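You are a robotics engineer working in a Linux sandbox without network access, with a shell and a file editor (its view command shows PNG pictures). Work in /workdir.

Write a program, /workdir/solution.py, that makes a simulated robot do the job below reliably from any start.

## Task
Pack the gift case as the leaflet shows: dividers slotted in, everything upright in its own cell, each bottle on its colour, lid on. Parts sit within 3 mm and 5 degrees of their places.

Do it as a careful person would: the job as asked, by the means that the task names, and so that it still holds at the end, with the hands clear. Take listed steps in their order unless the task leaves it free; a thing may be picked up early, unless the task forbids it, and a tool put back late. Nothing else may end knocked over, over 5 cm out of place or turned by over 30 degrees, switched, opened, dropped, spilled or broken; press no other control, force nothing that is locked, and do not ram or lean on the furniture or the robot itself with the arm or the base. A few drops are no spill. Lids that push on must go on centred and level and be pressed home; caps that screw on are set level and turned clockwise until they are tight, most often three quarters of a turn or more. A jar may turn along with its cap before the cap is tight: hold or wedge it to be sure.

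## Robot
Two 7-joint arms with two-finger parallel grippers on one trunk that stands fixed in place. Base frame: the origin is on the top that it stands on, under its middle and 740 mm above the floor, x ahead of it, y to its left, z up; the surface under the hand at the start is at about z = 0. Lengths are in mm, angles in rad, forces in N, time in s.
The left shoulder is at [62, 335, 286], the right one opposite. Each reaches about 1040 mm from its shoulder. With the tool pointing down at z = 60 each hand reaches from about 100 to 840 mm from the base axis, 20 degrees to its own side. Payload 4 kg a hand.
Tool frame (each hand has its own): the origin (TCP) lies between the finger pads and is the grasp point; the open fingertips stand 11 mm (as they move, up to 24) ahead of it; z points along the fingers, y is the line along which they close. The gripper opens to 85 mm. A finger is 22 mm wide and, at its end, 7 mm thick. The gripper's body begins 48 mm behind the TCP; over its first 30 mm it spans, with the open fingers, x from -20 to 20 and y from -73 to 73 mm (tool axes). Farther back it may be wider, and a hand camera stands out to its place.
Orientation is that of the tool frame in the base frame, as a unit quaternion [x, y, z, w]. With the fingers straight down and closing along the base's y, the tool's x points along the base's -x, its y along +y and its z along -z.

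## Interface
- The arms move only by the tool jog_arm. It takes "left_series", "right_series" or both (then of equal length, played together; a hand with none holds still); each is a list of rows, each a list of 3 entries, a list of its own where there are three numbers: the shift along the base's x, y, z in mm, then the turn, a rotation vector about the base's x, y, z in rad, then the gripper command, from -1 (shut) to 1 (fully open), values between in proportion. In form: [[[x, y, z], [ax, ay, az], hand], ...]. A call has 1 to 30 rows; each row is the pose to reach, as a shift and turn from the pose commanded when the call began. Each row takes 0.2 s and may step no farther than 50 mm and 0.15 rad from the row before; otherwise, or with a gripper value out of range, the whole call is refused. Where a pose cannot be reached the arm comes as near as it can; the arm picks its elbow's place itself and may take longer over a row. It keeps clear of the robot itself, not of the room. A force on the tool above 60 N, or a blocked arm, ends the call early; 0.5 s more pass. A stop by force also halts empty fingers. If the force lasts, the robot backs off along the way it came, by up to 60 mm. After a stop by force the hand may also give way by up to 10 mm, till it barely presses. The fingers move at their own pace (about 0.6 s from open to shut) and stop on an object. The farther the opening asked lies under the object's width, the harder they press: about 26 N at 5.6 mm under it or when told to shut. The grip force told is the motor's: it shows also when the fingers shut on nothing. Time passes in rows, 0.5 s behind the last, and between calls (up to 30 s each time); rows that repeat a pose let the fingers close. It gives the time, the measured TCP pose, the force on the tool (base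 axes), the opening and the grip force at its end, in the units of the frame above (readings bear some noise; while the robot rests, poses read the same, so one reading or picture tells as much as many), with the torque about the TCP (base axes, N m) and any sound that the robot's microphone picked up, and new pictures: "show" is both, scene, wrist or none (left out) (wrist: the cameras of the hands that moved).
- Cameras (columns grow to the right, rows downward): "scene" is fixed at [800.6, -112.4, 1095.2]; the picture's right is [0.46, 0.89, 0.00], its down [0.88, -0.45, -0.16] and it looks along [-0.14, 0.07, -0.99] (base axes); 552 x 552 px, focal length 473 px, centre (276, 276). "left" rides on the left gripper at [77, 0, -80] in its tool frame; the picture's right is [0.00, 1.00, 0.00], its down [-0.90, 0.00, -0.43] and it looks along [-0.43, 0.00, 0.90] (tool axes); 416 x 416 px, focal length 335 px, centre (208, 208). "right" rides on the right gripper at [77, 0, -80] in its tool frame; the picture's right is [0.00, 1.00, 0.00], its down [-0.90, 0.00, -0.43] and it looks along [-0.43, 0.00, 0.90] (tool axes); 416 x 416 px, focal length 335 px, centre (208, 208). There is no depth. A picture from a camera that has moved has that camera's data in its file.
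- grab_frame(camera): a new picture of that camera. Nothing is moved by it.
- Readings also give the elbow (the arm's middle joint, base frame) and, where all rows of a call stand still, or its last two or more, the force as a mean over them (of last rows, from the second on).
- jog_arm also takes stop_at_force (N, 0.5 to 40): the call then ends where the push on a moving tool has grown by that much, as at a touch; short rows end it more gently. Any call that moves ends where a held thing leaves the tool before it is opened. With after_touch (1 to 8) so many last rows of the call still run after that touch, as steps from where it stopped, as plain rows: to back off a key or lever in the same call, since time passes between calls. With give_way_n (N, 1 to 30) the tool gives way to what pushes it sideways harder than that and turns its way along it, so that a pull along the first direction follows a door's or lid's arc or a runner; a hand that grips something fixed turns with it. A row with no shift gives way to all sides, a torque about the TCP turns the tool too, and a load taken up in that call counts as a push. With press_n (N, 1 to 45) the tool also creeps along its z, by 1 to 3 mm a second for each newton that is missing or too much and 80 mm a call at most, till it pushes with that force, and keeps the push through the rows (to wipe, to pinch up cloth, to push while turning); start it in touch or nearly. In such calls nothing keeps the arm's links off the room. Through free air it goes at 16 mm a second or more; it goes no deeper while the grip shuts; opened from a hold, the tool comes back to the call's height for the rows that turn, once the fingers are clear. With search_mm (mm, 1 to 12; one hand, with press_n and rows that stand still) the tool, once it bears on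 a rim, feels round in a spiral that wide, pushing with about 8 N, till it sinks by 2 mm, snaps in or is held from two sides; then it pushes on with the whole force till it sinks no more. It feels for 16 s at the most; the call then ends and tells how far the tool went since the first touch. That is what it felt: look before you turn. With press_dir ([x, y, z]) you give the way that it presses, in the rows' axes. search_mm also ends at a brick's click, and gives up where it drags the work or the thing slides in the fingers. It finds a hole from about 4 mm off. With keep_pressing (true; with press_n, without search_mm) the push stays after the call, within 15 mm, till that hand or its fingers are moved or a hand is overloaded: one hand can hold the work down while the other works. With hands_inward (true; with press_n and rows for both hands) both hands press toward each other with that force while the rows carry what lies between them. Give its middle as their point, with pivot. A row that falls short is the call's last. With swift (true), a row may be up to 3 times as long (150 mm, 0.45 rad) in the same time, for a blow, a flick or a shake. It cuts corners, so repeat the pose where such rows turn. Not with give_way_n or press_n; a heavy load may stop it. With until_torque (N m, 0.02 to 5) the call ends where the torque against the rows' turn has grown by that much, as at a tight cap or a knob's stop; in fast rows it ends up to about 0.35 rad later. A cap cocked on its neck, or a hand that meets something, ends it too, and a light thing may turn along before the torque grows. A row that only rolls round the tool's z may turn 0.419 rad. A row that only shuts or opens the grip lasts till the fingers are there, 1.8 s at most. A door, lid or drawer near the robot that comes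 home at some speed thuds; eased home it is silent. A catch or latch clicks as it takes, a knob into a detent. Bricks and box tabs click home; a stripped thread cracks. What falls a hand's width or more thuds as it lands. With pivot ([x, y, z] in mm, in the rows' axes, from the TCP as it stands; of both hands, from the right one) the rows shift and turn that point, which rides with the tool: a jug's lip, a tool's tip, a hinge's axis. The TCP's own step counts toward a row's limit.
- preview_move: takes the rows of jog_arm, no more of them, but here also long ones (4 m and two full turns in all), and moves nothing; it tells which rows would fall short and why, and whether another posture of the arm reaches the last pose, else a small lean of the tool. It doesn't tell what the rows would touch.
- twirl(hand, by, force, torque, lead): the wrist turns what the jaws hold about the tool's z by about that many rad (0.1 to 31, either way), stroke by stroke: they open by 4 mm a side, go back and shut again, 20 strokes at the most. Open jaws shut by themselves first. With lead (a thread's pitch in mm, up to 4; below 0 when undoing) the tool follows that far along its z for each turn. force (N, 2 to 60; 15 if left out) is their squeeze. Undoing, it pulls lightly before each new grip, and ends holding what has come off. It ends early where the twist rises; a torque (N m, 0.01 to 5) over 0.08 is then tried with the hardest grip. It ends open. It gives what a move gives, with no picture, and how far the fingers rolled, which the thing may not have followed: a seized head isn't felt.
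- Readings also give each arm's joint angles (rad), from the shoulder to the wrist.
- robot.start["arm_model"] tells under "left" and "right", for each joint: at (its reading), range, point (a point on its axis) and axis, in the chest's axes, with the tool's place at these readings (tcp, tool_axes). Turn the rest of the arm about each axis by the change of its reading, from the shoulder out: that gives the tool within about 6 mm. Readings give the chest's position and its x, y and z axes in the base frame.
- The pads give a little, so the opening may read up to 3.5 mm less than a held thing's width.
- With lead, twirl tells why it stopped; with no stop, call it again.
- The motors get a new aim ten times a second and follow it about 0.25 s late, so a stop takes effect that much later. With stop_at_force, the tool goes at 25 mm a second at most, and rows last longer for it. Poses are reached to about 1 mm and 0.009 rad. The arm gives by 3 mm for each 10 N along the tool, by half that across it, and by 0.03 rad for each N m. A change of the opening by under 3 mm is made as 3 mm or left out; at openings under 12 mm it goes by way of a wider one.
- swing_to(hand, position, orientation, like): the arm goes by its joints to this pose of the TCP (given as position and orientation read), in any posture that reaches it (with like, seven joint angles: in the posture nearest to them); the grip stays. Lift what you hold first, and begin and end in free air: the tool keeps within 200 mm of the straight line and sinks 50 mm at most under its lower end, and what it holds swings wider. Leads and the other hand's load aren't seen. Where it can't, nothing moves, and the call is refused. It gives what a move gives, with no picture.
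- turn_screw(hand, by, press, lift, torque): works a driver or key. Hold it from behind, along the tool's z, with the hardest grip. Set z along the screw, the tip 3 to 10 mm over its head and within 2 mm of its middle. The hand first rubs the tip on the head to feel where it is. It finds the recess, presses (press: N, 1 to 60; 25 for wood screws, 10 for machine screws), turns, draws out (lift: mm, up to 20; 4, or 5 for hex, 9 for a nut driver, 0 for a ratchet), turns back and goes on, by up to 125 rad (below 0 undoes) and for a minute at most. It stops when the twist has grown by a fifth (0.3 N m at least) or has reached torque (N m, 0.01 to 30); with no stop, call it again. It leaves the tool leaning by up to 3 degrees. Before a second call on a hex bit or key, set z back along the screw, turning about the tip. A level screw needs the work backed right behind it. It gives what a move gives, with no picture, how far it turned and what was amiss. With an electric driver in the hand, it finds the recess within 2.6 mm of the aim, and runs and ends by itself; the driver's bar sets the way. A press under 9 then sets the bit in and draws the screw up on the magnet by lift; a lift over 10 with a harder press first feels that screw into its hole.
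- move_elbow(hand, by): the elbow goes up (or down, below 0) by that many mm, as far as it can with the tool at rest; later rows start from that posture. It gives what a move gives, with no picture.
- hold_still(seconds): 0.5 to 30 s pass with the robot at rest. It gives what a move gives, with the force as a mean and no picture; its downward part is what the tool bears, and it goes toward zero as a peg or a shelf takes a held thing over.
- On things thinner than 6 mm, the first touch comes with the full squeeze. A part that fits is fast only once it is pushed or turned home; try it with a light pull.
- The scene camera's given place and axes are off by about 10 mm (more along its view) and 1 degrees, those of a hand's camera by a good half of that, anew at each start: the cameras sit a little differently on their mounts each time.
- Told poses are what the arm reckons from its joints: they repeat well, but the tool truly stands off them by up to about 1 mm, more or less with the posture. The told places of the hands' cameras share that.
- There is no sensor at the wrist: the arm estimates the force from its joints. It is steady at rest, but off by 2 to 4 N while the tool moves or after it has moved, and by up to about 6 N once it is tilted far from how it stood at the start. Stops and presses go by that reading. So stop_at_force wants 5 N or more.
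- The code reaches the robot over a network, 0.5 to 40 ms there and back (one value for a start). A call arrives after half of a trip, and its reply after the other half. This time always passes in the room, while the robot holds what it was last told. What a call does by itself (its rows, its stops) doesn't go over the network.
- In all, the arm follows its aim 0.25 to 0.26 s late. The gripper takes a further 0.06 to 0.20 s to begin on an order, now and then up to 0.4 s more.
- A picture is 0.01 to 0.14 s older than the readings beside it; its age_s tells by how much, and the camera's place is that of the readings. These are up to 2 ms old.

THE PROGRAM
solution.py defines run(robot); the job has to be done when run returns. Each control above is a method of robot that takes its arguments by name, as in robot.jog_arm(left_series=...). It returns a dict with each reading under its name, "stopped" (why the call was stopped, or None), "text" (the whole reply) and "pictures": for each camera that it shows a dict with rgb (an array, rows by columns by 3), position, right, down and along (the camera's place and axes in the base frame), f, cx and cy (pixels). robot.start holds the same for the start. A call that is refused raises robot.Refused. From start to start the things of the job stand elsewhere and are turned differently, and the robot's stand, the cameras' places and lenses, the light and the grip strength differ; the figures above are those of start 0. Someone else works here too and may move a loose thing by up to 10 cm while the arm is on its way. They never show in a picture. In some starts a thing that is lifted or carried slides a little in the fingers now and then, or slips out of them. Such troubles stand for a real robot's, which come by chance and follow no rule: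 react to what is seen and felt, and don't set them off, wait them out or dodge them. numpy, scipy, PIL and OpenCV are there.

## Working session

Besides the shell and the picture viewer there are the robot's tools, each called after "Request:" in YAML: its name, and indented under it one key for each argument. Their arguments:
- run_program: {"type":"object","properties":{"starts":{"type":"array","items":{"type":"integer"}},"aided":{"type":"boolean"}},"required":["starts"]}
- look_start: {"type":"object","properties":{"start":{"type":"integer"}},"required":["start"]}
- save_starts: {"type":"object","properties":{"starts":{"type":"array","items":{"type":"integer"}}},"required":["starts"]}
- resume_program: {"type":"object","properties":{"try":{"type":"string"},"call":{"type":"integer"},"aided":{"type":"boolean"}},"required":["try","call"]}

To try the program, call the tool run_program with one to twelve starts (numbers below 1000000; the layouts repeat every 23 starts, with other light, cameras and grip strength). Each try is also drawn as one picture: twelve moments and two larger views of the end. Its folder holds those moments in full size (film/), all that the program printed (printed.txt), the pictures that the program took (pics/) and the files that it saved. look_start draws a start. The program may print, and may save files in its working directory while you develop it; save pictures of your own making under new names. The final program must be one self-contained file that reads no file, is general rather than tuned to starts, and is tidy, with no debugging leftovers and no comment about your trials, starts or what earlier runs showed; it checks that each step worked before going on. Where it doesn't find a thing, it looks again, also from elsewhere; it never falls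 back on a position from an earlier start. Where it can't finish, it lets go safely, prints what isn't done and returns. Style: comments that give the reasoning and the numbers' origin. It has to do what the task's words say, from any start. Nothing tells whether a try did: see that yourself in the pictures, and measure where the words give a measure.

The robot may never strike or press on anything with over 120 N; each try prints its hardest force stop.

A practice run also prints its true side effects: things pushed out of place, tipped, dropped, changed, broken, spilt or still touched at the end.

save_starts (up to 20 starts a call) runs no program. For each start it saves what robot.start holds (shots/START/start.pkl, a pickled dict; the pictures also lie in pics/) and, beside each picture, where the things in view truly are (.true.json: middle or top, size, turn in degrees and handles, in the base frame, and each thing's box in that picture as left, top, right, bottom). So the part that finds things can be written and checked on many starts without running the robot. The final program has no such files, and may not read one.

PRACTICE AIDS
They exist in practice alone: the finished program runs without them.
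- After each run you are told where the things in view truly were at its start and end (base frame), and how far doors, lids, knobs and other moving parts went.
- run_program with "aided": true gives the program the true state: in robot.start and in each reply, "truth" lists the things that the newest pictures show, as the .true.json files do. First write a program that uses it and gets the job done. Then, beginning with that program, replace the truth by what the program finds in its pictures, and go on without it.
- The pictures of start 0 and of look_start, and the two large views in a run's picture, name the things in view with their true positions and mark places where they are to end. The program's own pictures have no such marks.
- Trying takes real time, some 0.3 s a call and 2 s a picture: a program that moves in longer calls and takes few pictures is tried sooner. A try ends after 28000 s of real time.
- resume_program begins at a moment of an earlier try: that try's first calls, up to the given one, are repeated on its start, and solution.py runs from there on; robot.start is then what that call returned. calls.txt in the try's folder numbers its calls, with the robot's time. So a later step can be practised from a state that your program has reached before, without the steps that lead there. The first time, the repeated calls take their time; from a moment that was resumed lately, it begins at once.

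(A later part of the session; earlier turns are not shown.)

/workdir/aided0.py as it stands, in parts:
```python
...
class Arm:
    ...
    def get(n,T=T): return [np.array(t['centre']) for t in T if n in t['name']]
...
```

Request:
run_program:
  starts: [1,2,3,6,8,18]
  aided: true

```text
start 1: the program ran to its end; ended at 472 s after 201 calls; force stops 0; side effects: none; picture: runs/008_start1/film.png
truly, at the start (base frame, mm): long divider middle [560.0, -270.0, 36.0], turned 90.0 degrees; short divider middle [660.0, -335.0, 36.0], turned 90.0 degrees; short divider middle [660.0, -205.0, 36.0], turned 90.0 degrees; short divider middle [610.0, -335.0, 36.0], turned 90.0 degrees; short divider middle [610.0, -205.0, 36.0], turned 90.0 degrees; cherry gift bottle middle [578.0, 276.0, 55.0], turned -100.0 degrees; ginger gift bottle middle [658.0, 118.0, 55.0], turned 145.0 degrees; lemon gift bottle middle [393.0, 270.0, 55.0], turned 61.0 degrees; mint gift bottle middle [696.0, 399.0, 55.0], turned 148.0 degrees; vanilla gift bottle middle [486.0, 341.0, 55.0], turned -103.0 degrees; cinnamon gift bottle middle [417.0, -23.0, 55.0], turned 14.0 degrees; elderberry gift bottle middle [697.0, 276.0, 55.0], turned 19.0 degrees; lavender gift bottle middle [396.0, 137.0, 55.0], turned -64.0 degrees; recipe tube middle [598.0, 408.0, 53.0], turned 174.0 degrees; bar measure middle [586.0, 338.0, 51.0], turned 152.0 degrees; gift case lid middle [450.0, -270.0, 56.0], turned 90.0 degrees
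truly, at the end (base frame, mm): long divider middle [525.0, 20.0, 42.0], turned 90.0 degrees; short divider middle [525.0, 88.0, 42.0], turned 180.0 degrees; short divider middle [524.0, 42.0, 42.0], turned -180.0 degrees; short divider middle [524.0, -3.0, 42.0], turned 180.0 degrees; short divider middle [525.0, -48.0, 42.0], turned 180.0 degrees; cherry gift bottle middle [503.0, -71.0, 61.0], turned -100.0 degrees; ginger gift bottle middle [502.0, -25.0, 61.0], turned 145.0 degrees; lemon gift bottle middle [503.0, 65.0, 61.0], turned 61.0 degrees; mint gift bottle middle [503.0, 110.0, 61.0], turned 148.0 degrees; vanilla gift bottle middle [548.0, -71.0, 61.0], turned -103.0 degrees; cinnamon gift bottle middle [548.0, -25.0, 61.0], turned 14.0 degrees; elderberry gift bottle middle [548.0, 65.0, 61.0], turned 20.0 degrees; lavender gift bottle middle [548.0, 110.0, 61.0], turned -64.0 degrees; recipe tube middle [503.0, 20.0, 59.0], turned 174.0 degrees; bar measure middle [547.0, 20.0, 57.0], turned 152.0 degrees; gift case lid middle [526.0, 21.0, 84.0], turned 90.0 degrees
 held up vanilla [-0.2  0.4 53.9] [486.0, 341.0, 170.0] -103.0 0
 l 422.6 [547.5 -70.  224. ] [0.8 0.1 0.2] [-2.2 -5.2  0.5] F [1.6, -0.9, -1.1] w 27.5 29.7  
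vanilla over l 424.3 [547.5 -70.  181. ] [-0.2 -0.8  0.8] [-1.4 -7.1  0.5] F [-0.4, -1.5, 0.1] w 27.5 29.9  
   held over vanilla [-0.1 -0.3 53.8] [548.0, -71.0, 128.0] -103.0 1
enter l 430.2 [547.5 -70.  154. ] [ 0.  -0.9  0.4] [-1.4 -7.1  0.5] F [1.4, -0.2, 0.5] w 27.5 29.7  
seat l 434.7 [547.5 -70.  114. ] [-0.5 -0.9  1.3] [-0.3 -4.5  0.5] F [1.8, -0.6, 2.3] w 27.5 29.6  
 l 436.0 [547.5 -70.  114. ] [-0.3 -0.9  0.1] [-0.3 -4.5  0.5] F [1.0, 0.6, 1.8] w 36.7 0.1  
vanilla done l 437.9 [547.5 -70.  200. ] [-0.1 -0.4 -0.8] [-1.1 -2.6  0.5] F [1.3, 0.0, -0.9] w 36.7 0.0  
   held end vanilla [  0.1  -0.5 138.2] [548.0, -71.0, 61.0] -103.0 0
 l 440.9 [480. 380. 330.] [-0.3 -0.4 -0.4] [ 0.  0. -2.] F [-0.8, -2.6, 0.1] w 36.7 0.1  
lid pre r 443.8 [ 450. -270.  212.] [ 1.  -0.4  0.3] [-2.8 -0.  -7.1] F [0.0, -0.4, 0.6] w 40.8 0.1  
lid near r 444.9 [ 450. -270.  137.] [ 0.4 -0.8 -0.2] [-2.8 -0.  -5.7] F [0.2, -0.1, 0.2] w 40.8 0.0  
 r 445.8 [ 450. -270.  112.] [ 0.4 -1.1  0. ] [-2.8 -0.  -5.7] F [0.5, -0.3, 0.9] w 40.8 0.0  
lid grip r 447.3 [ 450. -270.  112.] [ 0.4 -1.2 -0.2] [-1.4 -1.4 -2.8] F [1.1, -0.5, 1.1] w 13.9 29.7  
   held grip lid [ 1.3 -0.5 55.8] [450.0, -270.0, 56.0] 90.0 0
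lid up r 448.8 [ 450. -270.  235.] [-0.1 -1.2 -0.1] [-2.8 -0.  -5.7] F [0.3, -0.5, -1.8] w 13.9 30.5  
   held up lid [ 1.4  0.1 55.9] [450.0, -270.0, 179.0] 90.0 0
 r 451.1 [525.  20. 235.] [ 0.4 -0.6 -0.4] [-1.4 -1.4 -5.7] F [-1.0, -0.7, -1.8] w 13.9 29.8  
lid over r 453.9 [525.  20. 176.] [ 0.  -0.9  1.2] [-2.8 -0.  -5.7] F [1.2, -0.7, -0.8] w 13.9 30.1  
   held over lid [ 1.1 -0.  55.2] [525.0, 20.0, 122.0] 90.0 0
enter r 460.5 [525.  20. 146.] [ 0.8 -0.4  0.5] [-2.8 -0.  -5.7] F [-0.6, -0.5, -1.0] w 13.9 30.4  
seat r 464.5 [525.  20. 130.] [ 0.6 -0.2  9.6] [-2.8 -0.  -2.8] F [-1.8, -0.4, 0.3] w 13.9 29.9 stopped in row 16 (right hand): the force on the tool changed by as much as was asked; the commanded pose now lies on the row's line, as far along as the tool got 
 r 466.0 [525.6  19.8 139.6] [ 0.   0.  -0.1] [-2.8 -0.  -2.8] F [-1.3, 0.2, 0.2] w 40.5 0.1  
lid done r 467.9 [525.  20. 250.] [ 0.3 -0.9 -0.8] [-2.8 -0.  -2.8] F [0.9, 0.9, 0.0] w 40.5 0.0  
   held end lid [  2.4   0.7 165.2] [526.0, 21.0, 84.0] 90.0 0
 r 471.7 [ 450. -380.  330.] [-0.4 -0.2 -1.2] [ 0. -4. -2.] F [-0.8, 1.0, -1.5] w 40.5 0.1

start 2: the program ran to its end; ended at 483 s after 203 calls; force stops 0; side effects: none; picture: runs/008_start2/film.png
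truly, at the start (base frame, mm): long divider middle [560.0, -270.0, 36.0], turned 90.0 degrees; short divider middle [660.0, -335.0, 36.0], turned 90.0 degrees; short divider middle [660.0, -205.0, 36.0], turned 90.0 degrees; short divider middle [610.0, -335.0, 36.0], turned 90.0 degrees; short divider middle [610.0, -205.0, 36.0], turned 90.0 degrees; cherry gift bottle middle [478.0, 344.0, 55.0], turned 42.0 degrees; ginger gift bottle middle [695.0, 128.0, 55.0], turned -148.0 degrees; lemon gift bottle middle [390.0, 291.0, 55.0], turned 140.0 degrees; mint gift bottle middle [550.0, 403.0, 55.0], turned -111.0 degrees; vanilla gift bottle middle [556.0, 299.0, 55.0], turned -41.0 degrees; cinnamon gift bottle middle [384.0, 72.0, 55.0], turned 124.0 degrees; elderberry gift bottle middle [635.0, 270.0, 55.0], turned 56.0 degrees; lavender gift bottle middle [644.0, -4.0, 55.0], turned -55.0 degrees; recipe tube middle [437.0, 420.0, 53.0], turned -10.0 degrees; bar measure middle [699.0, 353.0, 51.0], turned 121.0 degrees; gift case lid middle [436.0, -288.0, 56.0], turned -98.0 degrees
truly, at the end (base frame, mm): long divider middle [525.0, 20.0, 42.0], turned 90.0 degrees; short divider middle [525.0, 88.0, 42.0], turned 180.0 degrees; short divider middle [525.0, 42.0, 42.0], turned -180.0 degrees; short divider middle [524.0, -3.0, 42.0], turned 180.0 degrees; short divider middle [525.0, -48.0, 42.0], turned -180.0 degrees; cherry gift bottle middle [503.0, -70.0, 61.0], turned 42.0 degrees; ginger gift bottle middle [503.0, -25.0, 61.0], turned -148.0 degrees; lemon gift bottle middle [503.0, 66.0, 61.0], turned 140.0 degrees; mint gift bottle middle [502.0, 110.0, 61.0], turned -111.0 degrees; vanilla gift bottle middle [548.0, -70.0, 61.0], turned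 -41.0 degrees; cinnamon gift bottle middle [547.0, -24.0, 61.0], turned 124.0 degrees; elderberry gift bottle middle [549.0, 64.0, 61.0], turned 56.0 degrees; lavender gift bottle middle [548.0, 110.0, 61.0], turned -55.0 degrees; recipe tube middle [503.0, 19.0, 59.0], turned -10.0 degrees; bar measure middle [548.0, 19.0, 57.0], turned 121.0 degrees; gift case lid middle [526.0, 20.0, 84.0], turned -90.0 degrees
ld up vanilla [-0.5  0.5 54.2] [555.0, 300.0, 169.0] -41.0 0
 l 434.4 [547.5 -70.  224. ] [ 0.5  1.2 -0.2] [-0.8  1.8  3.1] F [-1.1, 2.3, -2.6] w 27.5 36.4  
vanilla over l 436.1 [547.5 -70.  181. ] [-0.4  0.  -1. ] [-0.8  1.8  3.1] F [-0.8, 3.1, 0.1] w 27.5 36.8  
   held over vanilla [-0.  0. 54.] [547.0, -70.0, 126.0] -41.0 0
enter l 442.0 [547.5 -70.  154. ] [-0.2 -0.3 -0.4] [-0.8  1.8  3.1] F [-2.0, 2.0, -2.7] w 27.5 37.2  
seat l 446.6 [547.5 -70.  114. ] [-0.1 -0.1  0.7] [-1.5  3.7  3.1] F [-2.6, 2.2, 1.6] w 27.5 36.3  
 l 447.9 [547.5 -70.  114. ] [-0.1  0.2 -0.6] [-3.4  2.9  3.1] F [-1.1, 2.1, -0.1] w 36.5 0.1  
vanilla done l 449.0 [547.5 -70.  200. ] [ 0.1 -0.4  0.2] [-3.4  2.9  2.3] F [-1.6, 3.1, -2.3] w 36.5 0.1  
   held end vanilla [ -0.5   0.8 139.2] [547.0, -70.0, 61.0] -41.0 0
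 l 452.0 [480. 380. 330.] [-0.2  0.1 -0.3] [-4.  0.  2.] F [0.0, 0.1, -2.3] w 36.5 0.0  
lid pre r 455.9 [ 436. -288.  212.] [ 0.6 -0.5  0.2] [-4.3 -1.1 -0.5] F [-1.2, -0.1, -1.5] w 40.0 0.1  
lid near r 456.9 [ 436. -288.  137.] [-0.5 -0.1  0. ] [-5.4  3.2 -0.5] F [-1.4, -1.8, 0.1] w 40.0 0.0  
 r 457.8 [ 436. -288.  112.] [ 0.3 -0.1  0. ] [-5.6  0.4 -0.5] F [-0.6, -1.6, -0.2] w 40.0 0.1  
lid grip r 459.3 [ 436. -288.  112.] [ 0.2 -0.2  0. ] [-4.3 -1.1 -0.5] F [-0.5, -1.8, 0.1] w 14.0 36.2  
   held grip lid [ 0.4 -0.3 56. ] [436.0, -288.0, 56.0] -98.0 0
lid up r 461.0 [ 436. -288.  235.] [ 0.6 -1.   0.9] [ 0.2  2.8 -0.5] F [-1.2, -1.6, -0.9] w 14.0 36.2  
   held up lid [-0.1 -0.4 55.9] [436.0, -289.0, 180.0] -98.0 0
 r 463.5 [525.  20. 235.] [0.6 0.  0. ] [-1.4  4.2 -2.8] F [0.2, -0.6, -1.8] w 14.0 36.6  
lid over r 465.6 [525.  20. 176.] [ 0.4 -0.7 -0.2] [-1.4  4.2 -0. ] F [-0.9, -0.1, -1.2] w 14.0 36.3  
   held over lid [ 0.8 -0.2 55.8] [525.0, 20.0, 120.0] -90.0 0
enter r 472.2 [525.  20. 146.] [ 1.  -0.9 -0.2] [-1.4  1.4 -0. ] F [-0.5, -1.2, -0.5] w 14.0 36.6  
seat r 476.0 [525.  20. 130.] [ 0.3 -0.6  9.9] [-4.2  1.4 -2.8] F [-0.9, -0.6, 1.8] w 14.0 36.8 stopped in row 16 (right hand): the force on the tool changed by as much as was asked; the commanded pose now lies on the row's line, as far along as the tool got 
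 r 477.5 [525.3  19.4 139.9] [0. 0. 0.] [-4.2  1.4 -2.8] F [-0.5, -0.7, 1.4] w 40.5 0.0  
lid done r 479.4 [525.  20. 250.] [ 0.5 -0.5 -1. ] [-4.2  1.4 -2.8] F [0.6, -0.7, 0.5] w 40.0 0.0  
   held end lid [  1.2   0.7 165. ] [526.0, 20.0, 84.0] -90.0 0
 r 482.5 [ 450. -380.  330.] [-0.1  0.4 -1.4] [-2. -2.  0.] F [-0.5, -0.5, 0.4] w 40.5 0.0

start 3: the program ran to its end; ended at 373 s after 201 calls; force stops 0; side effects: gift tube broken; picture: runs/008_start3/film.png
truly, at the start (base frame, mm): long divider middle [560.0, -270.0, 36.0], turned 90.0 degrees; short divider middle [660.0, -335.0, 36.0], turned 90.0 degrees; short divider middle [660.0, -205.0, 36.0], turned 90.0 degrees; short divider middle [610.0, -335.0, 36.0], turned 90.0 degrees; short divider middle [610.0, -205.0, 36.0], turned 90.0 degrees; cherry gift bottle middle [698.0, 293.0, 55.0], turned 174.0 degrees; ginger gift bottle middle [386.0, 97.0, 55.0], turned 57.0 degrees; lemon gift bottle middle [384.0, 299.0, 55.0], turned -67.0 degrees; mint gift bottle middle [461.0, 444.0, 55.0], turned -58.0 degrees; vanilla gift bottle middle [553.0, 374.0, 55.0], turned 85.0 degrees; cinnamon gift bottle middle [517.0, 183.0, 55.0], turned -126.0 degrees; elderberry gift bottle middle [610.0, 266.0, 55.0], turned 67.0 degrees; lavender gift bottle middle [412.0, -7.0, 55.0], turned 132.0 degrees; recipe tube middle [615.0, 409.0, 53.0], turned 20.0 degrees; bar measure middle [481.0, 338.0, 51.0], turned 147.0 degrees; gift case lid middle [450.0, -270.0, 56.0], turned 90.0 degrees
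truly, at the end (base frame, mm): long divider middle [510.0, 54.0, 57.0], turned 100.0 degrees; short divider middle [516.0, 119.0, 82.0], turned -72.0 degrees; short divider middle [515.0, 76.0, 64.0], turned -69.0 degrees; short divider middle [525.0, 36.0, 49.0], turned -80.0 degrees; short divider middle [545.0, -49.0, 49.0], turned -121.0 degrees; cherry gift bottle middle [502.0, -74.0, 63.0], turned -148.0 degrees; ginger gift bottle middle [357.0, -121.0, 25.0], turned -36.0 degrees; lemon gift bottle middle [458.0, 249.0, 28.0], turned -157.0 degrees; mint gift bottle middle [674.0, 154.0, 28.0], turned -18.0 degrees; vanilla gift bottle middle [538.0, -150.0, 28.0], turned -123.0 degrees; cinnamon gift bottle middle [529.0, -48.0, 71.0], turned -149.0 degrees; elderberry gift bottle middle [627.0, 93.0, 28.0], turned 171.0 degrees; lavender gift bottle middle [402.0, 114.0, 28.0], turned 17.0 degrees; recipe tube middle [527.0, 42.0, 70.0], turned 101.0 degrees; bar measure middle [556.0, 98.0, 52.0], turned 61.0 degrees; gift case lid middle [526.0, 2.0, 110.0], turned 89.0 degrees
ine, as far along as the tool got 
 l 345.8 [548.9 -70.9 174.2] [0.5 1.2 0. ] [-45.4 -57.8   5.7] F [0.8, -2.0, 1.1] w 36.0 0.2  
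vanilla done l 346.5 [547.5 -70.  200. ] [-0.2  0.5  0.2] [-47.2 -58.5   5.7] F [1.2, -2.1, 0.4] w 36.0 0.2  
   MOVED 346.5 cinnamon gift bottle [522.0, -42.0, 73.0] [528.0, -46.0, 71.0] -134.0 28
   held end vanilla [ 34.7 -56.1 158.6] [572.0, -141.0, 46.0] -84.0 125
 l 349.4 [480. 380. 330.] [-0.2  0.7  0.2] [-78.  -8.   6.] F [1.3, -2.1, -0.6] w 36.0 0.1  
lid pre r 352.2 [ 448. -277.  212.] [ 0.1 -0.2 -0.8] [-1.5  4.2  4.7] F [0.0, -1.1, 0.3] w 40.0 0.0  
   MOVED 352.2 vanilla gift bottle [572.0, -141.0, 46.0] [538.0, -150.0, 28.0] -123.0 90
lid near r 353.9 [ 448. -277.  137.] [ 0.2 -1.1 -0.6] [-0.   2.8  4.7] F [0.1, -0.2, 0.1] w 40.0 0.0  
 r 354.8 [ 448. -277.  112.] [ 0.  -0.7 -0.6] [-0.   2.8  4.7] F [0.2, -0.6, 1.1] w 40.0 0.0  
lid grip r 356.3 [ 448. -277.  112.] [-0.1 -0.9 -0.8] [-0.   2.8 -3.8] F [-1.1, -0.9, 1.3] w 14.1 42.5  
   held grip lid [-0.1  0.3 55.2] [448.0, -278.0, 56.0] 92.0 0
lid up r 357.8 [ 448. -277.  235.] [-0.6 -1.   0. ] [-0.   2.8 -3.8] F [0.1, 0.0, -2.3] w 14.1 42.6  
   held up lid [ 0.  -0.2 55. ] [447.0, -278.0, 180.0] 92.0 0
 r 359.9 [525.  20. 235.] [-0.1 -0.2 -1. ] [ 1.4  4.2 -1.4] F [-0.6, -0.3, -2.0] w 14.1 42.8  
lid over r 362.1 [525.  20. 176.] [ 4.4 -2.6 20. ] [-2.8  2.8  0. ] F [3.7, -5.7, 29.2] w 14.7 42.4  
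   MOVED 362.1 bar measure [558.0, 109.0, 55.0] [557.0, 102.0, 53.0] 58.0 53
   held over lid [-1.2 -2.2 55. ] [527.0, 16.0, 141.0] 90.0 4
enter r 364.1 [526.8  18.9 166.6] [ 3.8 -1.8 30. ] [4.2 7.1 1.4] F [-0.3, -1.3, 2.4] w 14.4 42.7 stopped in row 8 (right hand): the force on the tool changed by as much as was asked; the commanded pose now lies on the row's line, as far along as the tool got 
seat r 367.1 [528.1  18.4 166.8] [ 3.1 -1.6 29.3] [ 1.4 12.7  5.7] F [0.2, -1.4, 1.4] w 14.1 42.9 stopped in row 12 (right hand): the force on the tool changed by as much as was asked; the commanded pose now lies on the row's line, as far along as the tool got 
 r 368.4 [531.2  16.8 196.1] [-0.7  1.3 -0.1] [-2.8  5.7 -2.8] F [0.4, -1.1, 0.0] w 40.3 0.0  
lid done r 369.3 [525.  20. 250.] [-1.1  0.9  0. ] [-1.4  7.1 -2.8] F [0.3, -1.0, -1.5] w 40.3 0.1  
   MOVED 369.3 bar measure [557.0, 102.0, 53.0] [556.0, 98.0, 52.0] 61.0 55
   held end lid [-18.7   3.1 140. ] [526.0, 2.0, 110.0] 89.0 13
 r 372.9 [ 450. -380.  330.] [-0.5  1.3 -0.3] [-4. -0. -0.] F [0.5, -0.7, 0.3] w 40.3 0.1

start 6: the program ran to its end; ended at 436 s after 252 calls; force stops 0; side effects: gift cherry on the floor; picture: runs/008_start6/film.png
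truly, at the start (base frame, mm): long divider middle [560.0, -370.0, 36.0], turned 90.0 degrees; short divider middle [660.0, -435.0, 36.0], turned 90.0 degrees; short divider middle [660.0, -305.0, 36.0], turned 90.0 degrees; short divider middle [610.0, -435.0, 36.0], turned 90.0 degrees; short divider middle [610.0, -305.0, 36.0], turned 90.0 degrees; cherry gift bottle middle [696.0, 235.0, 55.0], turned -12.0 degrees; ginger gift bottle middle [626.0, -47.0, 55.0], turned 9.0 degrees; lemon gift bottle middle [453.0, 260.0, 55.0], turned 20.0 degrees; mint gift bottle middle [646.0, 333.0, 55.0], turned 6.0 degrees; vanilla gift bottle middle [570.0, 215.0, 55.0], turned 161.0 degrees; cinnamon gift bottle middle [430.0, -30.0, 55.0], turned -101.0 degrees; elderberry gift bottle middle [635.0, 170.0, 55.0], turned 56.0 degrees; lavender gift bottle middle [391.0, 64.0, 55.0], turned -5.0 degrees; recipe tube middle [510.0, 334.0, 53.0], turned -107.0 degrees; bar measure middle [635.0, 240.0, 51.0], turned 90.0 degrees; gift case lid middle [450.0, -370.0, 56.0], turned 90.0 degrees
truly, at the end (base frame, mm): long divider middle [559.0, -77.0, 53.0], turned 73.0 degrees; short divider middle [656.0, -451.0, 36.0], turned 90.0 degrees; short divider middle [656.0, -319.0, 36.0], turned 90.0 degrees; short divider middle [607.0, -451.0, 36.0], turned 90.0 degrees; short divider middle [605.0, -322.0, 36.0], turned 90.0 degrees; cherry gift bottle middle [900.0, 233.0, -693.0], turned -167.0 degrees; ginger gift bottle middle [546.0, -129.0, 74.0], turned 44.0 degrees; lemon gift bottle middle [502.0, -35.0, 61.0], turned 15.0 degrees; mint gift bottle middle [501.0, 10.0, 61.0], turned 12.0 degrees; vanilla gift bottle middle [496.0, -169.0, 71.0], turned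 -115.0 degrees; cinnamon gift bottle middle [435.0, -127.0, 48.0], turned -84.0 degrees; elderberry gift bottle middle [512.0, -83.0, 69.0], turned -43.0 degrees; lavender gift bottle middle [518.0, 72.0, 49.0], turned 35.0 degrees; recipe tube middle [497.0, -137.0, 31.0], turned -180.0 degrees; gift case lid middle [524.0, -79.0, 142.0], turned 69.0 degrees; tape dispenser middle [550.0, 550.0, 196.0], turned -90.0 degrees
.9  499.8 2707.4] F [-0.9, 1.2, -0.2] w 39.6 0.1  
   MOVED 413.5 gift case lid [447.0, -371.0, 56.0] [492.0, -402.0, 56.0] 88.0 0
lid pre r 414.6 [ 492. -402.  212.] [ 0.5 -0.5  0.2] [   6.6  493.2 2704. ] F [-1.5, 2.4, -0.1] w 39.6 0.0  
lid near r 415.7 [ 492. -402.  137.] [ 0.5  0.5 -0.8] [   8.7  495.6 2704.7] F [-0.8, -1.0, -0.3] w 39.6 0.1  
 r 416.6 [ 492. -402.  112.] [ 0.  -0.2 -0.3] [   8.7  495.6 2704.7] F [-0.8, -0.4, 2.6] w 40.0 0.4  
lid grip r 418.2 [ 492. -402.  112.] [-0.8  0.8  0.7] [   4.7  498.1 2723.4] F [-4.2, 0.7, 7.0] w 24.0 25.4  
   held grip lid [-18.5   4.1  53.4] [491.0, -402.0, 56.0] 88.0 0
lid up r 419.7 [ 492. -402.  235.] [-0.2  0.4 -1. ] [  10.7  497.5 2704.4] F [-0.9, 0.4, -2.0] w 14.0 24.7  
   held up lid [-13.2  -0.2  57.1] [493.0, -410.0, 176.0] 65.0 10
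 r 422.8 [525. -80. 235.] [-0.1 -1.6 -0.7] [  -4.   496.  2708.1] F [-1.1, 1.4, -1.6] w 14.0 24.6  
lid over r 424.9 [525. -80. 176.] [ 3.2 -0.6 21.6] [  -7.9  478.6 2699.5] F [-3.7, -1.3, 35.6] w 14.4 24.7  
   MOVED 424.9 ginger gift bottle [547.0, -126.0, 70.0] [547.0, -130.0, 74.0] 49.0 73
   MOVED 424.9 lemon gift bottle [500.0, -36.0, 61.0] [507.0, -36.0, 63.0] 18.0 7
   MOVED 424.9 elderberry gift bottle [518.0, -84.0, 68.0] [514.0, -83.0, 69.0] -43.0 87
   MOVED 424.9 lavender gift bottle [527.0, 3.0, 89.0] [524.0, 71.0, 50.0] 29.0 133
   held over lid [-17.8   1.9  52.7] [530.0, -82.0, 142.0] 67.0 2
enter r 426.9 [526.4 -80.3 167.8] [ 2.6  0.1 29.7] [  -2.   472.8 2702.1] F [-1.6, 0.2, 3.2] w 14.0 24.7 stopped in row 7 (right hand): the force on the tool changed by as much as was asked; the commanded pose now lies on the row's line, as far along as the tool got 
seat r 429.4 [527.2 -80.1 167.7] [ 2.2 -0.1 30.2] [  -4.   470.9 2700.7] F [-1.0, -0.1, 1.5] w 14.4 24.9 stopped in row 10 (right hand): the force on the tool changed by as much as was asked; the commanded pose now lies on the row's line, as far along as the tool got 
 r 431.5 [529.4 -80.2 197.9] [-0.1  0.1 -0.8] [ -13.8  476.7 2699.8] F [-0.3, -0.2, 0.1] w 40.4 0.0  
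lid done r 432.4 [525. -80. 250.] [ 0.6 -0.3 -1.4] [ -15.8  474.7 2700.1] F [-0.7, 1.2, -0.7] w 40.4 0.0  
   MOVED 432.4 lemon gift bottle [507.0, -36.0, 63.0] [502.0, -35.0, 61.0] 15.0 1
   MOVED 432.4 lavender gift bottle [524.0, 71.0, 50.0] [518.0, 72.0, 49.0] 35.0 133
   held end lid [-35.2  10.3 100.1] [524.0, -79.0, 142.0] 69.0 3
 r 435.6 [ 450. -380.  330.] [ 0.2  0.1 -1. ] [-478.6  -14.  2700.8] F [-0.1, 0.7, -0.8] w 40.4 0.0

start 8: the program ran to its end; ended at 469 s after 203 calls; force stops 0; side effects: none; picture: runs/008_start8/film.png
truly, at the start (base frame, mm): long divider middle [560.0, -270.0, 36.0], turned 90.0 degrees; short divider middle [660.0, -335.0, 36.0], turned 90.0 degrees; short divider middle [660.0, -205.0, 36.0], turned 90.0 degrees; short divider middle [610.0, -335.0, 36.0], turned 90.0 degrees; short divider middle [610.0, -205.0, 36.0], turned 90.0 degrees; cherry gift bottle middle [587.0, 272.0, 55.0], turned -168.0 degrees; ginger gift bottle middle [664.0, -4.0, 55.0], turned -35.0 degrees; lemon gift bottle middle [460.0, 406.0, 55.0], turned -100.0 degrees; mint gift bottle middle [607.0, 414.0, 55.0], turned -58.0 degrees; vanilla gift bottle middle [529.0, 353.0, 55.0], turned 161.0 degrees; cinnamon gift bottle middle [387.0, -7.0, 55.0], turned 108.0 degrees; elderberry gift bottle middle [695.0, 384.0, 55.0], turned -5.0 degrees; lavender gift bottle middle [606.0, 210.0, 55.0], turned -62.0 degrees; recipe tube middle [529.0, 443.0, 53.0], turned 84.0 degrees; bar measure middle [592.0, 349.0, 51.0], turned -81.0 degrees; gift case lid middle [480.0, -254.0, 56.0], turned -84.0 degrees
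truly, at the end (base frame, mm): long divider middle [526.0, 20.0, 42.0], turned 90.0 degrees; short divider middle [526.0, 88.0, 42.0], turned 180.0 degrees; short divider middle [525.0, 42.0, 42.0], turned 180.0 degrees; short divider middle [526.0, -21.0, 72.0], turned -176.0 degrees; short divider middle [525.0, -47.0, 42.0], turned 180.0 degrees; cherry gift bottle middle [502.0, -70.0, 61.0], turned -168.0 degrees; ginger gift bottle middle [447.0, -14.0, 28.0], turned 170.0 degrees; lemon gift bottle middle [504.0, 65.0, 61.0], turned -100.0 degrees; mint gift bottle middle [503.0, 110.0, 61.0], turned -59.0 degrees; vanilla gift bottle middle [549.0, -71.0, 61.0], turned 160.0 degrees; cinnamon gift bottle middle [585.0, -205.0, 30.0], turned 178.0 degrees; elderberry gift bottle middle [547.0, 65.0, 61.0], turned -5.0 degrees; lavender gift bottle middle [548.0, 111.0, 61.0], turned -62.0 degrees; recipe tube middle [502.0, 22.0, 60.0], turned 82.0 degrees; bar measure middle [548.0, 20.0, 57.0], turned -81.0 degrees; gift case lid middle [525.0, 20.0, 84.0], turned -90.0 degrees
5 -70.  224. ] [0.6 1.  1.5] [-0.3 -4.5  3.1] F [0.1, -0.6, 1.8] w 27.7 25.1  
vanilla over l 422.8 [547.5 -70.  181. ] [-0.2  0.   1.2] [ 0.4 -6.3  3.1] F [-0.2, 1.8, 0.0] w 27.7 24.7  
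   MOVED 422.8 cinnamon gift bottle [547.0, -25.0, 120.0] [585.0, -205.0, 30.0] 178.0 89
   held over vanilla [-0.2 -0.3 55.2] [548.0, -70.0, 127.0] 161.0 1
enter l 428.7 [547.5 -70.  154. ] [ 0.1 -0.2  1.1] [-0.3 -4.5  3.1] F [-0.1, 0.5, 1.6] w 27.7 24.6  
seat l 433.2 [547.5 -70.  114. ] [-0.1 -0.5  2.5] [-0.3 -4.5  3.1] F [3.4, 0.4, 3.1] w 27.7 24.5  
 l 434.5 [547.4 -70.5 116.5] [ 0.4 -0.1 -1.1] [-0.3 -4.5  3.1] F [3.3, -0.1, 3.0] w 36.7 0.1  
vanilla done l 435.6 [547.5 -70.  200. ] [-0.6  0.6 -0.9] [-0.3 -4.5  3.1] F [0.7, -0.5, 0.7] w 36.7 0.1  
   held end vanilla [  0.1  -2.2 138.1] [549.0, -71.0, 61.0] 160.0 0
 l 439.3 [480. 380. 330.] [ 0.1  0.  -1.3] [-2. -2.  4.] F [-0.5, 0.6, 1.8] w 36.7 0.1  
lid pre r 442.0 [ 480. -254.  212.] [-0.4  0.  -0.9] [-2.8 -0.1 -4.3] F [-0.7, -0.3, -2.2] w 39.5 0.1  
lid near r 443.7 [ 480. -254.  137.] [-0.3  0.2  0.3] [-1.3 -1.5  0. ] F [-1.1, 1.6, -1.9] w 39.5 0.1  
 r 444.6 [ 480. -254.  112.] [-1.2 -0.3 -0.4] [0. 0. 0.] F [-0.8, 0.8, -1.7] w 39.5 0.1  
lid grip r 446.1 [ 480. -254.  112.] [-0.8 -0.5 -0.4] [-0.1  2.8  0. ] F [-1.4, 0.8, -1.7] w 14.0 24.9  
   held grip lid [ 0.5  0.  55.6] [479.0, -254.0, 56.0] -84.0 0
lid up r 447.8 [ 480. -254.  235.] [-0.4 -0.3  0.4] [0. 0. 0.] F [-1.5, 1.1, -4.4] w 14.0 24.5  
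   held up lid [ 0.3  0.4 55.4] [480.0, -254.0, 180.0] -84.0 0
 r 449.7 [525.  20. 235.] [-0.8  0.2 -1.1] [-2.8 -2.8 -1.4] F [0.5, -0.7, -3.5] w 14.0 24.6  
lid over r 451.8 [525.  20. 176.] [-0.6 -0.1  0. ] [ 0.  -2.8 -1.4] F [-0.1, 1.1, -1.5] w 14.0 24.2  
   held over lid [ 0.1  0.4 56. ] [525.0, 20.0, 120.0] -90.0 0
enter r 458.4 [525.  20. 146.] [-0.3 -0.7  0.3] [ 0.  -2.8 -1.4] F [0.1, 0.1, -1.3] w 14.0 24.4  
seat r 462.2 [525.  20. 130.] [ 0.1 -0.7  9.6] [ 0.  -2.8 -1.4] F [-0.8, 0.7, 0.7] w 14.0 24.6 stopped in row 16 (right hand): the force on the tool changed by as much as was asked; the commanded pose now lies on the row's line, as far along as the tool got 
 r 463.7 [525.1  19.3 139.6] [ 0.   0.  -0.1] [ 0.  -2.8 -1.4] F [-0.2, 0.9, -0.1] w 40.3 0.1  
lid done r 465.6 [525.  20. 250.] [-0.9  0.7 -1.1] [ 0.  -2.8 -1.4] F [0.4, 1.0, -1.9] w 40.3 0.0  
   held end lid [ -0.7   0.4 164.9] [525.0, 20.0, 84.0] -90.0 0
 r 469.2 [ 450. -380.  330.] [-0.5  1.3 -0.3] [-4. -4.  0.] F [-0.2, 0.9, -1.2] w 40.3 0.1

start 18: the program ran to its end; ended at 460 s after 211 calls; force stops 0; side effects: none; picture: runs/008_start18/film.png
truly, at the start (base frame, mm): long divider middle [510.0, -170.0, 36.0], turned 90.0 degrees; short divider middle [610.0, -235.0, 36.0], turned 90.0 degrees; short divider middle [610.0, -105.0, 36.0], turned 90.0 degrees; short divider middle [560.0, -235.0, 36.0], turned 90.0 degrees; short divider middle [560.0, -105.0, 36.0], turned 90.0 degrees; cherry gift bottle middle [562.0, 379.0, 55.0], turned -136.0 degrees; ginger gift bottle middle [602.0, 232.0, 55.0], turned 157.0 degrees; lemon gift bottle middle [388.0, 520.0, 55.0], turned 106.0 degrees; mint gift bottle middle [628.0, 525.0, 55.0], turned 56.0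 degrees; vanilla gift bottle middle [461.0, 473.0, 55.0], turned -3.0 degrees; cinnamon gift bottle middle [348.0, 107.0, 55.0], turned -135.0 degrees; elderberry gift bottle middle [565.0, 451.0, 55.0], turned 79.0 degrees; lavender gift bottle middle [335.0, 250.0, 55.0], turned -95.0 degrees; recipe tube middle [495.0, 540.0, 53.0], turned -87.0 degrees; bar measure middle [647.0, 401.0, 51.0], turned -75.0 degrees; gift case lid middle [400.0, -170.0, 56.0], turned 90.0 degrees
truly, at the end (base frame, mm): long divider middle [477.0, 119.0, 42.0], turned 90.0 degrees; short divider middle [476.0, 186.0, 42.0], turned -180.0 degrees; short divider middle [476.0, 141.0, 42.0], turned -180.0 degrees; short divider middle [472.0, 97.0, 84.0], turned -176.0 degrees; short divider middle [477.0, 51.0, 42.0], turned -180.0 degrees; cherry gift bottle middle [453.0, 30.0, 61.0], turned -141.0 degrees; ginger gift bottle middle [453.0, 74.0, 61.0], turned 156.0 degrees; lemon gift bottle middle [453.0, 164.0, 61.0], turned 106.0 degrees; mint gift bottle middle [453.0, 210.0, 61.0], turned 57.0 degrees; vanilla gift bottle middle [498.0, 30.0, 61.0], turned 0.0 degrees; cinnamon gift bottle middle [498.0, 75.0, 61.0], turned -135.0 degrees; elderberry gift bottle middle [498.0, 166.0, 61.0], turned 79.0 degrees; lavender gift bottle middle [498.0, 210.0, 61.0], turned -94.0 degrees; recipe tube middle [453.0, 119.0, 59.0], turned -86.0 degrees; bar measure middle [498.0, 119.0, 57.0], turned -75.0 degrees; gift case lid middle [478.0, 136.0, 105.0], turned 90.0 degrees

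vanilla over l 418.5 [497.5  30.  181. ] [-0.1  0.3 -0.5] [ 2.6 -1.1 -1.4] F [-1.3, -0.5, -0.6] w 26.8 30.9  
   held over vanilla [-0.1 -0.7 53.5] [498.0, 30.0, 127.0] 0.0 0
enter l 425.2 [497.5  30.  154. ] [0.2 0.7 0.1] [ 4.5 -0.3 -1.4] F [-1.4, -1.2, 0.2] w 26.8 30.6  
seat l 429.9 [497.5  30.  114. ] [-0.4  0.1  1.1] [ 5.2 -2.2 -1.4] F [-0.9, -0.4, 0.2] w 26.8 31.0  
 l 431.2 [497.5  30.  114. ] [-0.5 -0.1  0. ] [ 5.2 -2.2 -1.4] F [-1.0, -0.1, 0.4] w 36.0 0.1  
vanilla done l 432.4 [497.5  30.  200. ] [0.1 0.4 0.6] [ 5.2 -2.2 -1.4] F [-0.1, 0.2, 1.3] w 36.0 0.1  
   held end vanilla [  0.7  -0.9 139.6] [498.0, 30.0, 61.0] 0.0 0
 l 435.7 [480. 380. 330.] [ 0.  -1.  -0.4] [ 6. -8.  4.] F [-2.4, -0.2, 0.2] w 36.0 0.1  
lid pre r 438.6 [ 400. -170.  212.] [ 0.  -0.3 -0.6] [ 2.8  0.  -5.7] F [1.4, 0.1, -2.0] w 40.0 0.2  
lid near r 439.7 [ 400. -170.  137.] [-0.6  0.   0.1] [ 2.8  2.8 -2.8] F [1.1, -1.2, -0.6] w 40.0 0.1  
 r 440.7 [ 400. -170.  112.] [ 0.  -0.1 -0.5] [ 2.8  2.8 -2.8] F [1.1, 0.1, -1.1] w 40.0 0.1  
lid grip r 442.2 [ 400. -170.  112.] [-0.1 -0.3 -0.4] [ 2.8  2.8 -2.8] F [1.1, 0.8, -0.5] w 14.0 31.1  
   held grip lid [ 0.1  0.3 55.6] [400.0, -170.0, 56.0] 90.0 0
lid up r 443.9 [ 400. -170.  235.] [-0.7 -0.4  0.6] [ 4.2  1.4 -2.8] F [0.6, -0.6, -1.8] w 14.0 30.7  
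   held up lid [ 0.2 -0.2 55.6] [399.0, -170.0, 180.0] 90.0 0
 r 446.8 [475. 120. 235.] [-0.2 -0.8  0.1] [ 4.2  1.4 -2.8] F [1.6, -1.2, -1.0] w 14.0 30.5  
lid over r 448.9 [475. 120. 176.] [ 0.2 -0.6  2.8] [ 1.4  4.2 -2.8] F [-0.4, 0.2, 4.5] w 14.0 30.6  
   held over lid [-0.5  0.  55.8] [475.0, 119.0, 123.0] 90.0 0
enter r 451.1 [475.  119.9 149. ] [ 0.8  0.4 29.6] [ 1.4  4.2 -2.8] F [0.8, 0.0, 1.4] w 14.0 30.9 stopped in row 8 (right hand): the force on the tool changed by as much as was asked; the commanded pose now lies on the row's line, as far along as the tool got 
seat r 454.6 [475.3 120.1 148.8] [ 0.1  0.1 29.4] [ 7.1 -1.4 -2.8] F [2.1, 1.0, -1.2] w 14.0 30.9 stopped in row 15 (right hand): the force on the tool changed by as much as was asked; the commanded pose now lies on the row's line, as far along as the tool got 
 r 456.1 [475.4 120.2 178.2] [-0.7 -1.1 -1.1] [ 7.1 -1.4 -2.8] F [0.8, 0.1, -0.8] w 40.4 0.1  
lid done r 457.0 [475. 120. 250.] [-1.1 -0.8 -0.9] [ 5.7  0.  -2.8] F [0.9, 0.3, -0.2] w 40.4 0.1  
   held end lid [ 16.    4.1 144.2] [478.0, 136.0, 105.0] 90.0 10
 r 460.2 [ 450. -380.  330.] [-0.9 -1.4 -0.8] [-0.  4. -2.] F [0.8, -1.2, -1.3] w 40.4 0.0
```

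```bash
cd /workdir; ls runs; du -sh runs
```

```text
003_start4
004_start0
005_start0
006_start0
007_start0
008_start1
008_start18
008_start2
008_start3
008_start6
008_start8
719M	runs
```

```bash
cd /workdir; df -h . | tail -1; for s in 3 6 8 18; do echo == $s; grep -nE "MOVED|LOST|TIPPED|stopped|held (up|over|lost)" runs/008_start$s/printed.txt | python3 -c "
import sys,re
import numpy as np
k=0
for l in sys.stdin:
    m=re.search(r'held (up|over) (\w+) \[(.*?)\] \[.*\] (\S+) (\d+)',l)
    if m:
        v=np.array(m.group(3).split(),float); exp={'long':(0,36),'short':(16,36),'measure':(0,50),'tube':(0,52),'lid':(0,56)}.get(m.group(2),(0,54))
        if abs(v[0]-exp[0])<1.6 and abs(v[2]-exp[1])<2.1 and int(m.group(5))<2: continue
    l=re.sub(r'stopped in row \d+ \(\w+ hand\): (.{24}).*',r'\1',l.rstrip())
    print(l[:165]); k+=1
    if k>11: break
"; done
```

```text
/dev/vda        252G  2.2G   80G   3% /
== 3
31:enter r 70.0 [525.  20. 110.] [0.8 0.  9.3] [ 2.8  2.8 -1.4] F [-0.1, -1.0, -0.7] w 2.9 38.1 the force on the tool ch
32:seat r 73.5 [525.  20.  77.] [-0.3 -0.5 21.7] [ 2.8 -2.8 -5.7] F [-0.2, -0.4, 1.2] w 2.9 37.3 the force on the tool ch
46:enter r 91.5 [540.6  87.5 112. ] [ 0.1  0.3 28.6] [-2. -2. -4.] F [0.7, -0.5, 0.8] w 2.9 37.6 the force on the tool ch
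47:seat r 93.1 [540.6  87.5  81. ] [ 1.   0.2 59.7] [-2. -2. -4.] F [0.4, -0.7, 1.3] w 2.9 37.6 the force on the tool ch
61:enter r 111.5 [540.6  42.5 112. ] [-0.7  0.  19.8] [ 0.  0. -2.] F [-0.3, -0.3, 1.2] w 2.9 37.0 the force on the tool ch
62:seat r 113.1 [540.6  42.5  77. ] [ 0.   0.1 54.7] [ 0. -2. -2.] F [0.5, -0.6, 0.7] w 2.9 37.6 the force on the tool ch
77:seat r 135.7 [540.6  -2.5  77. ] [-0.1  0.  36.9] [0. 2. 4.] F [-0.1, -0.9, 0.8] w 2.9 37.5 the force on the tool ch
90:   held over short [14.7 -0.5 39.9] [525.0, -48.0, 102.0] 180.0 4
91:enter r 152.6 [540.6 -47.5 112. ] [-0.6  0.5 25.7] [-2.  0.  0.] F [0.4, -0.2, 0.2] w 2.9 37.6 the force on the tool ch
92:seat r 154.1 [540.6 -47.5  79. ] [-0.2  0.2 58.7] [-2.  0.  0.] F [-0.5, -1.0, 0.5] w 2.9 37.6 the force on the tool ch
106:   MOVED 169.6 long divider [524.0, 23.0, 64.0] [514.0, 24.0, 60.0] 90.0 36
112:   MOVED 183.4 long divider [514.0, 24.0, 60.0] [510.0, 27.0, 59.0] 92.0 40
== 6
27:   held up long [-15.4  -0.   35.4] [563.0, -369.0, 161.0] 68.0 6
30:   held over long [-16.1  -0.4  35.6] [529.0, -79.0, 96.0] 68.0 6
32:seat r 71.0 [525. -80.  77.] [ 0.1  0.2 24.3] [  13.9  501.3 2702.7] F [-0.4, 1.4, 1.9] w 3.2 20.1 the force on the tool ch
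41:short up r 83.2 [ 660. -451.  200.] [ -0.7  -0.2 -45.7] [  11.9  499.4 2703. ] F [-1.4, 1.1, 0.3] w 0.0 20.2 the held thing left the 
42:   held up short [-50.5  14.  106.8] [657.0, -439.0, 36.0] 90.0 0
43:LOST short
45:   held lost short [-66.7  17.3 149.5] [657.0, -439.0, 36.0] 90.0 0
51:short up r 90.3 [ 660. -451.  200.] [ -0.2  -0.6 -42.7] [  11.9  499.4 2703. ] F [0.0, 1.0, -1.1] w 0.0 20.2 the held thing left the 
52:   held up short [-50.8  15.3  99.1] [657.0, -436.0, 46.0] 91.0 14
53:LOST short
55:   held lost short [-65.3  17.5 139.8] [657.0, -436.0, 46.0] 91.0 14
61:short up r 97.3 [ 660. -451.  200.] [  2.2  -0.1 -31.1] [  11.9  499.4 2703. ] F [-0.7, 1.2, 0.2] w 0.0 20.3 the held thing left the 
== 8
60:   held over short [15.3  0.5 38.3] [526.0, 43.0, 104.0] 180.0 3
76:enter r 149.3 [540.6  -2.5 112. ] [ 0.8 -1.1  8.9] [ 6. -2. -6.] F [0.0, 1.5, 0.4] w 2.8 20.2 the force on the tool ch
77:seat r 150.8 [540.6  -2.5  77. ] [ 0.8 -0.8 43.9] [ 2.  2. -2.] F [-0.3, 1.9, 0.5] w 3.1 20.1 the force on the tool ch
167:   held over ginger [-1.8 -2.1 50.2] [503.0, -28.0, 148.0] -33.0 4
168:enter r 307.7 [502.6 -24.9 168.7] [-0.2  0.4  1.5] [-2.6 -1.1 -3.1] F [-0.2, 0.6, -0.5] w 26.9 24.9 the force on the tool ch
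169:seat r 309.1 [502.5 -25.  114. ] [-0.2  0.7 56.1] [-7.4  3.1 -3.1] F [-0.5, 0.4, -0.6] w 26.9 25.0 the force on the tool ch
188:   MOVED 339.2 recipe tube [502.0, 18.0, 59.0] [502.0, 22.0, 60.0] 82.0 4
231:enter r 403.6 [547.5 -25.  154. ] [ 0.1 -1.  20. ] [-1.1  2.6  3.2] F [-0.2, 0.7, -0.4] w 27.7 24.5 the force on the tool ch
232:seat r 405.0 [547.5 -25.  115.9] [ 0.4 -1.2 57.9] [3.4 2.9 3.2] F [0.1, 1.3, -0.6] w 27.7 24.4 the force on the tool ch
246:   MOVED 422.8 cinnamon gift bottle [547.0, -25.0, 120.0] [585.0, -205.0, 30.0] 178.0 89
265:seat r 462.2 [525.  20. 130.] [ 0.1 -0.7  9.6] [ 0.  -2.8 -1.4] F [-0.8, 0.7, 0.7] w 14.0 24.6 the force on the tool ch
== 18
75:   held over short [14.1  0.3 38.6] [477.0, 98.0, 103.0] 180.0 4
76:enter r 147.4 [490.6  97.5 112. ] [0.4 0.6 9.7] [0. 2. 0.] F [1.5, 0.6, 0.5] w 2.8 25.6 the force on the tool ch
77:seat r 149.0 [490.6  97.5  77. ] [-0.1  0.7 44.2] [ 2. -6.  0.] F [1.7, 0.4, 0.7] w 2.8 25.5 the force on the tool ch
86:short up r 160.4 [ 560. -121.  200.] [ -0.2  -0.2 -54.9] [2.8 0.  2.8] F [1.4, 0.7, -0.8] w 0.0 25.2 the held thing left the 
87:   held up short [ 14.9   0.2 109.1] [560.0, -106.0, 36.0] 90.0 0
88:LOST short
90:   held lost short [ 15.4  -0.1 164.3] [560.0, -106.0, 36.0] 90.0 0
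97:   held up short [14.1 -0.1 36.6] [560.0, -107.0, 164.0] 90.0 0
121:   MOVED 211.4 long divider [476.0, 120.0, 42.0] [476.0, 119.0, 46.0] 90.0 2
239:seat l 397.0 [497.5  75.  114. ] [ 0.2  0.1 15.4] [ 5.5  2.3 -1.4] F [-2.1, -1.3, -0.3] w 27.6 30.9 the force on the tool ch
248:vanilla up l 406.8 [461. 473. 224.] [ -0.2   0.  -39.6] [ 4.5 -0.3 -1.4] F [-0.7, -0.1, 0.8] w 0.0 23.5 the held thing left the 
249:   held up vanilla [  1.7   0.9 129.4] [459.0, 473.0, 55.0] 0.0 0
```

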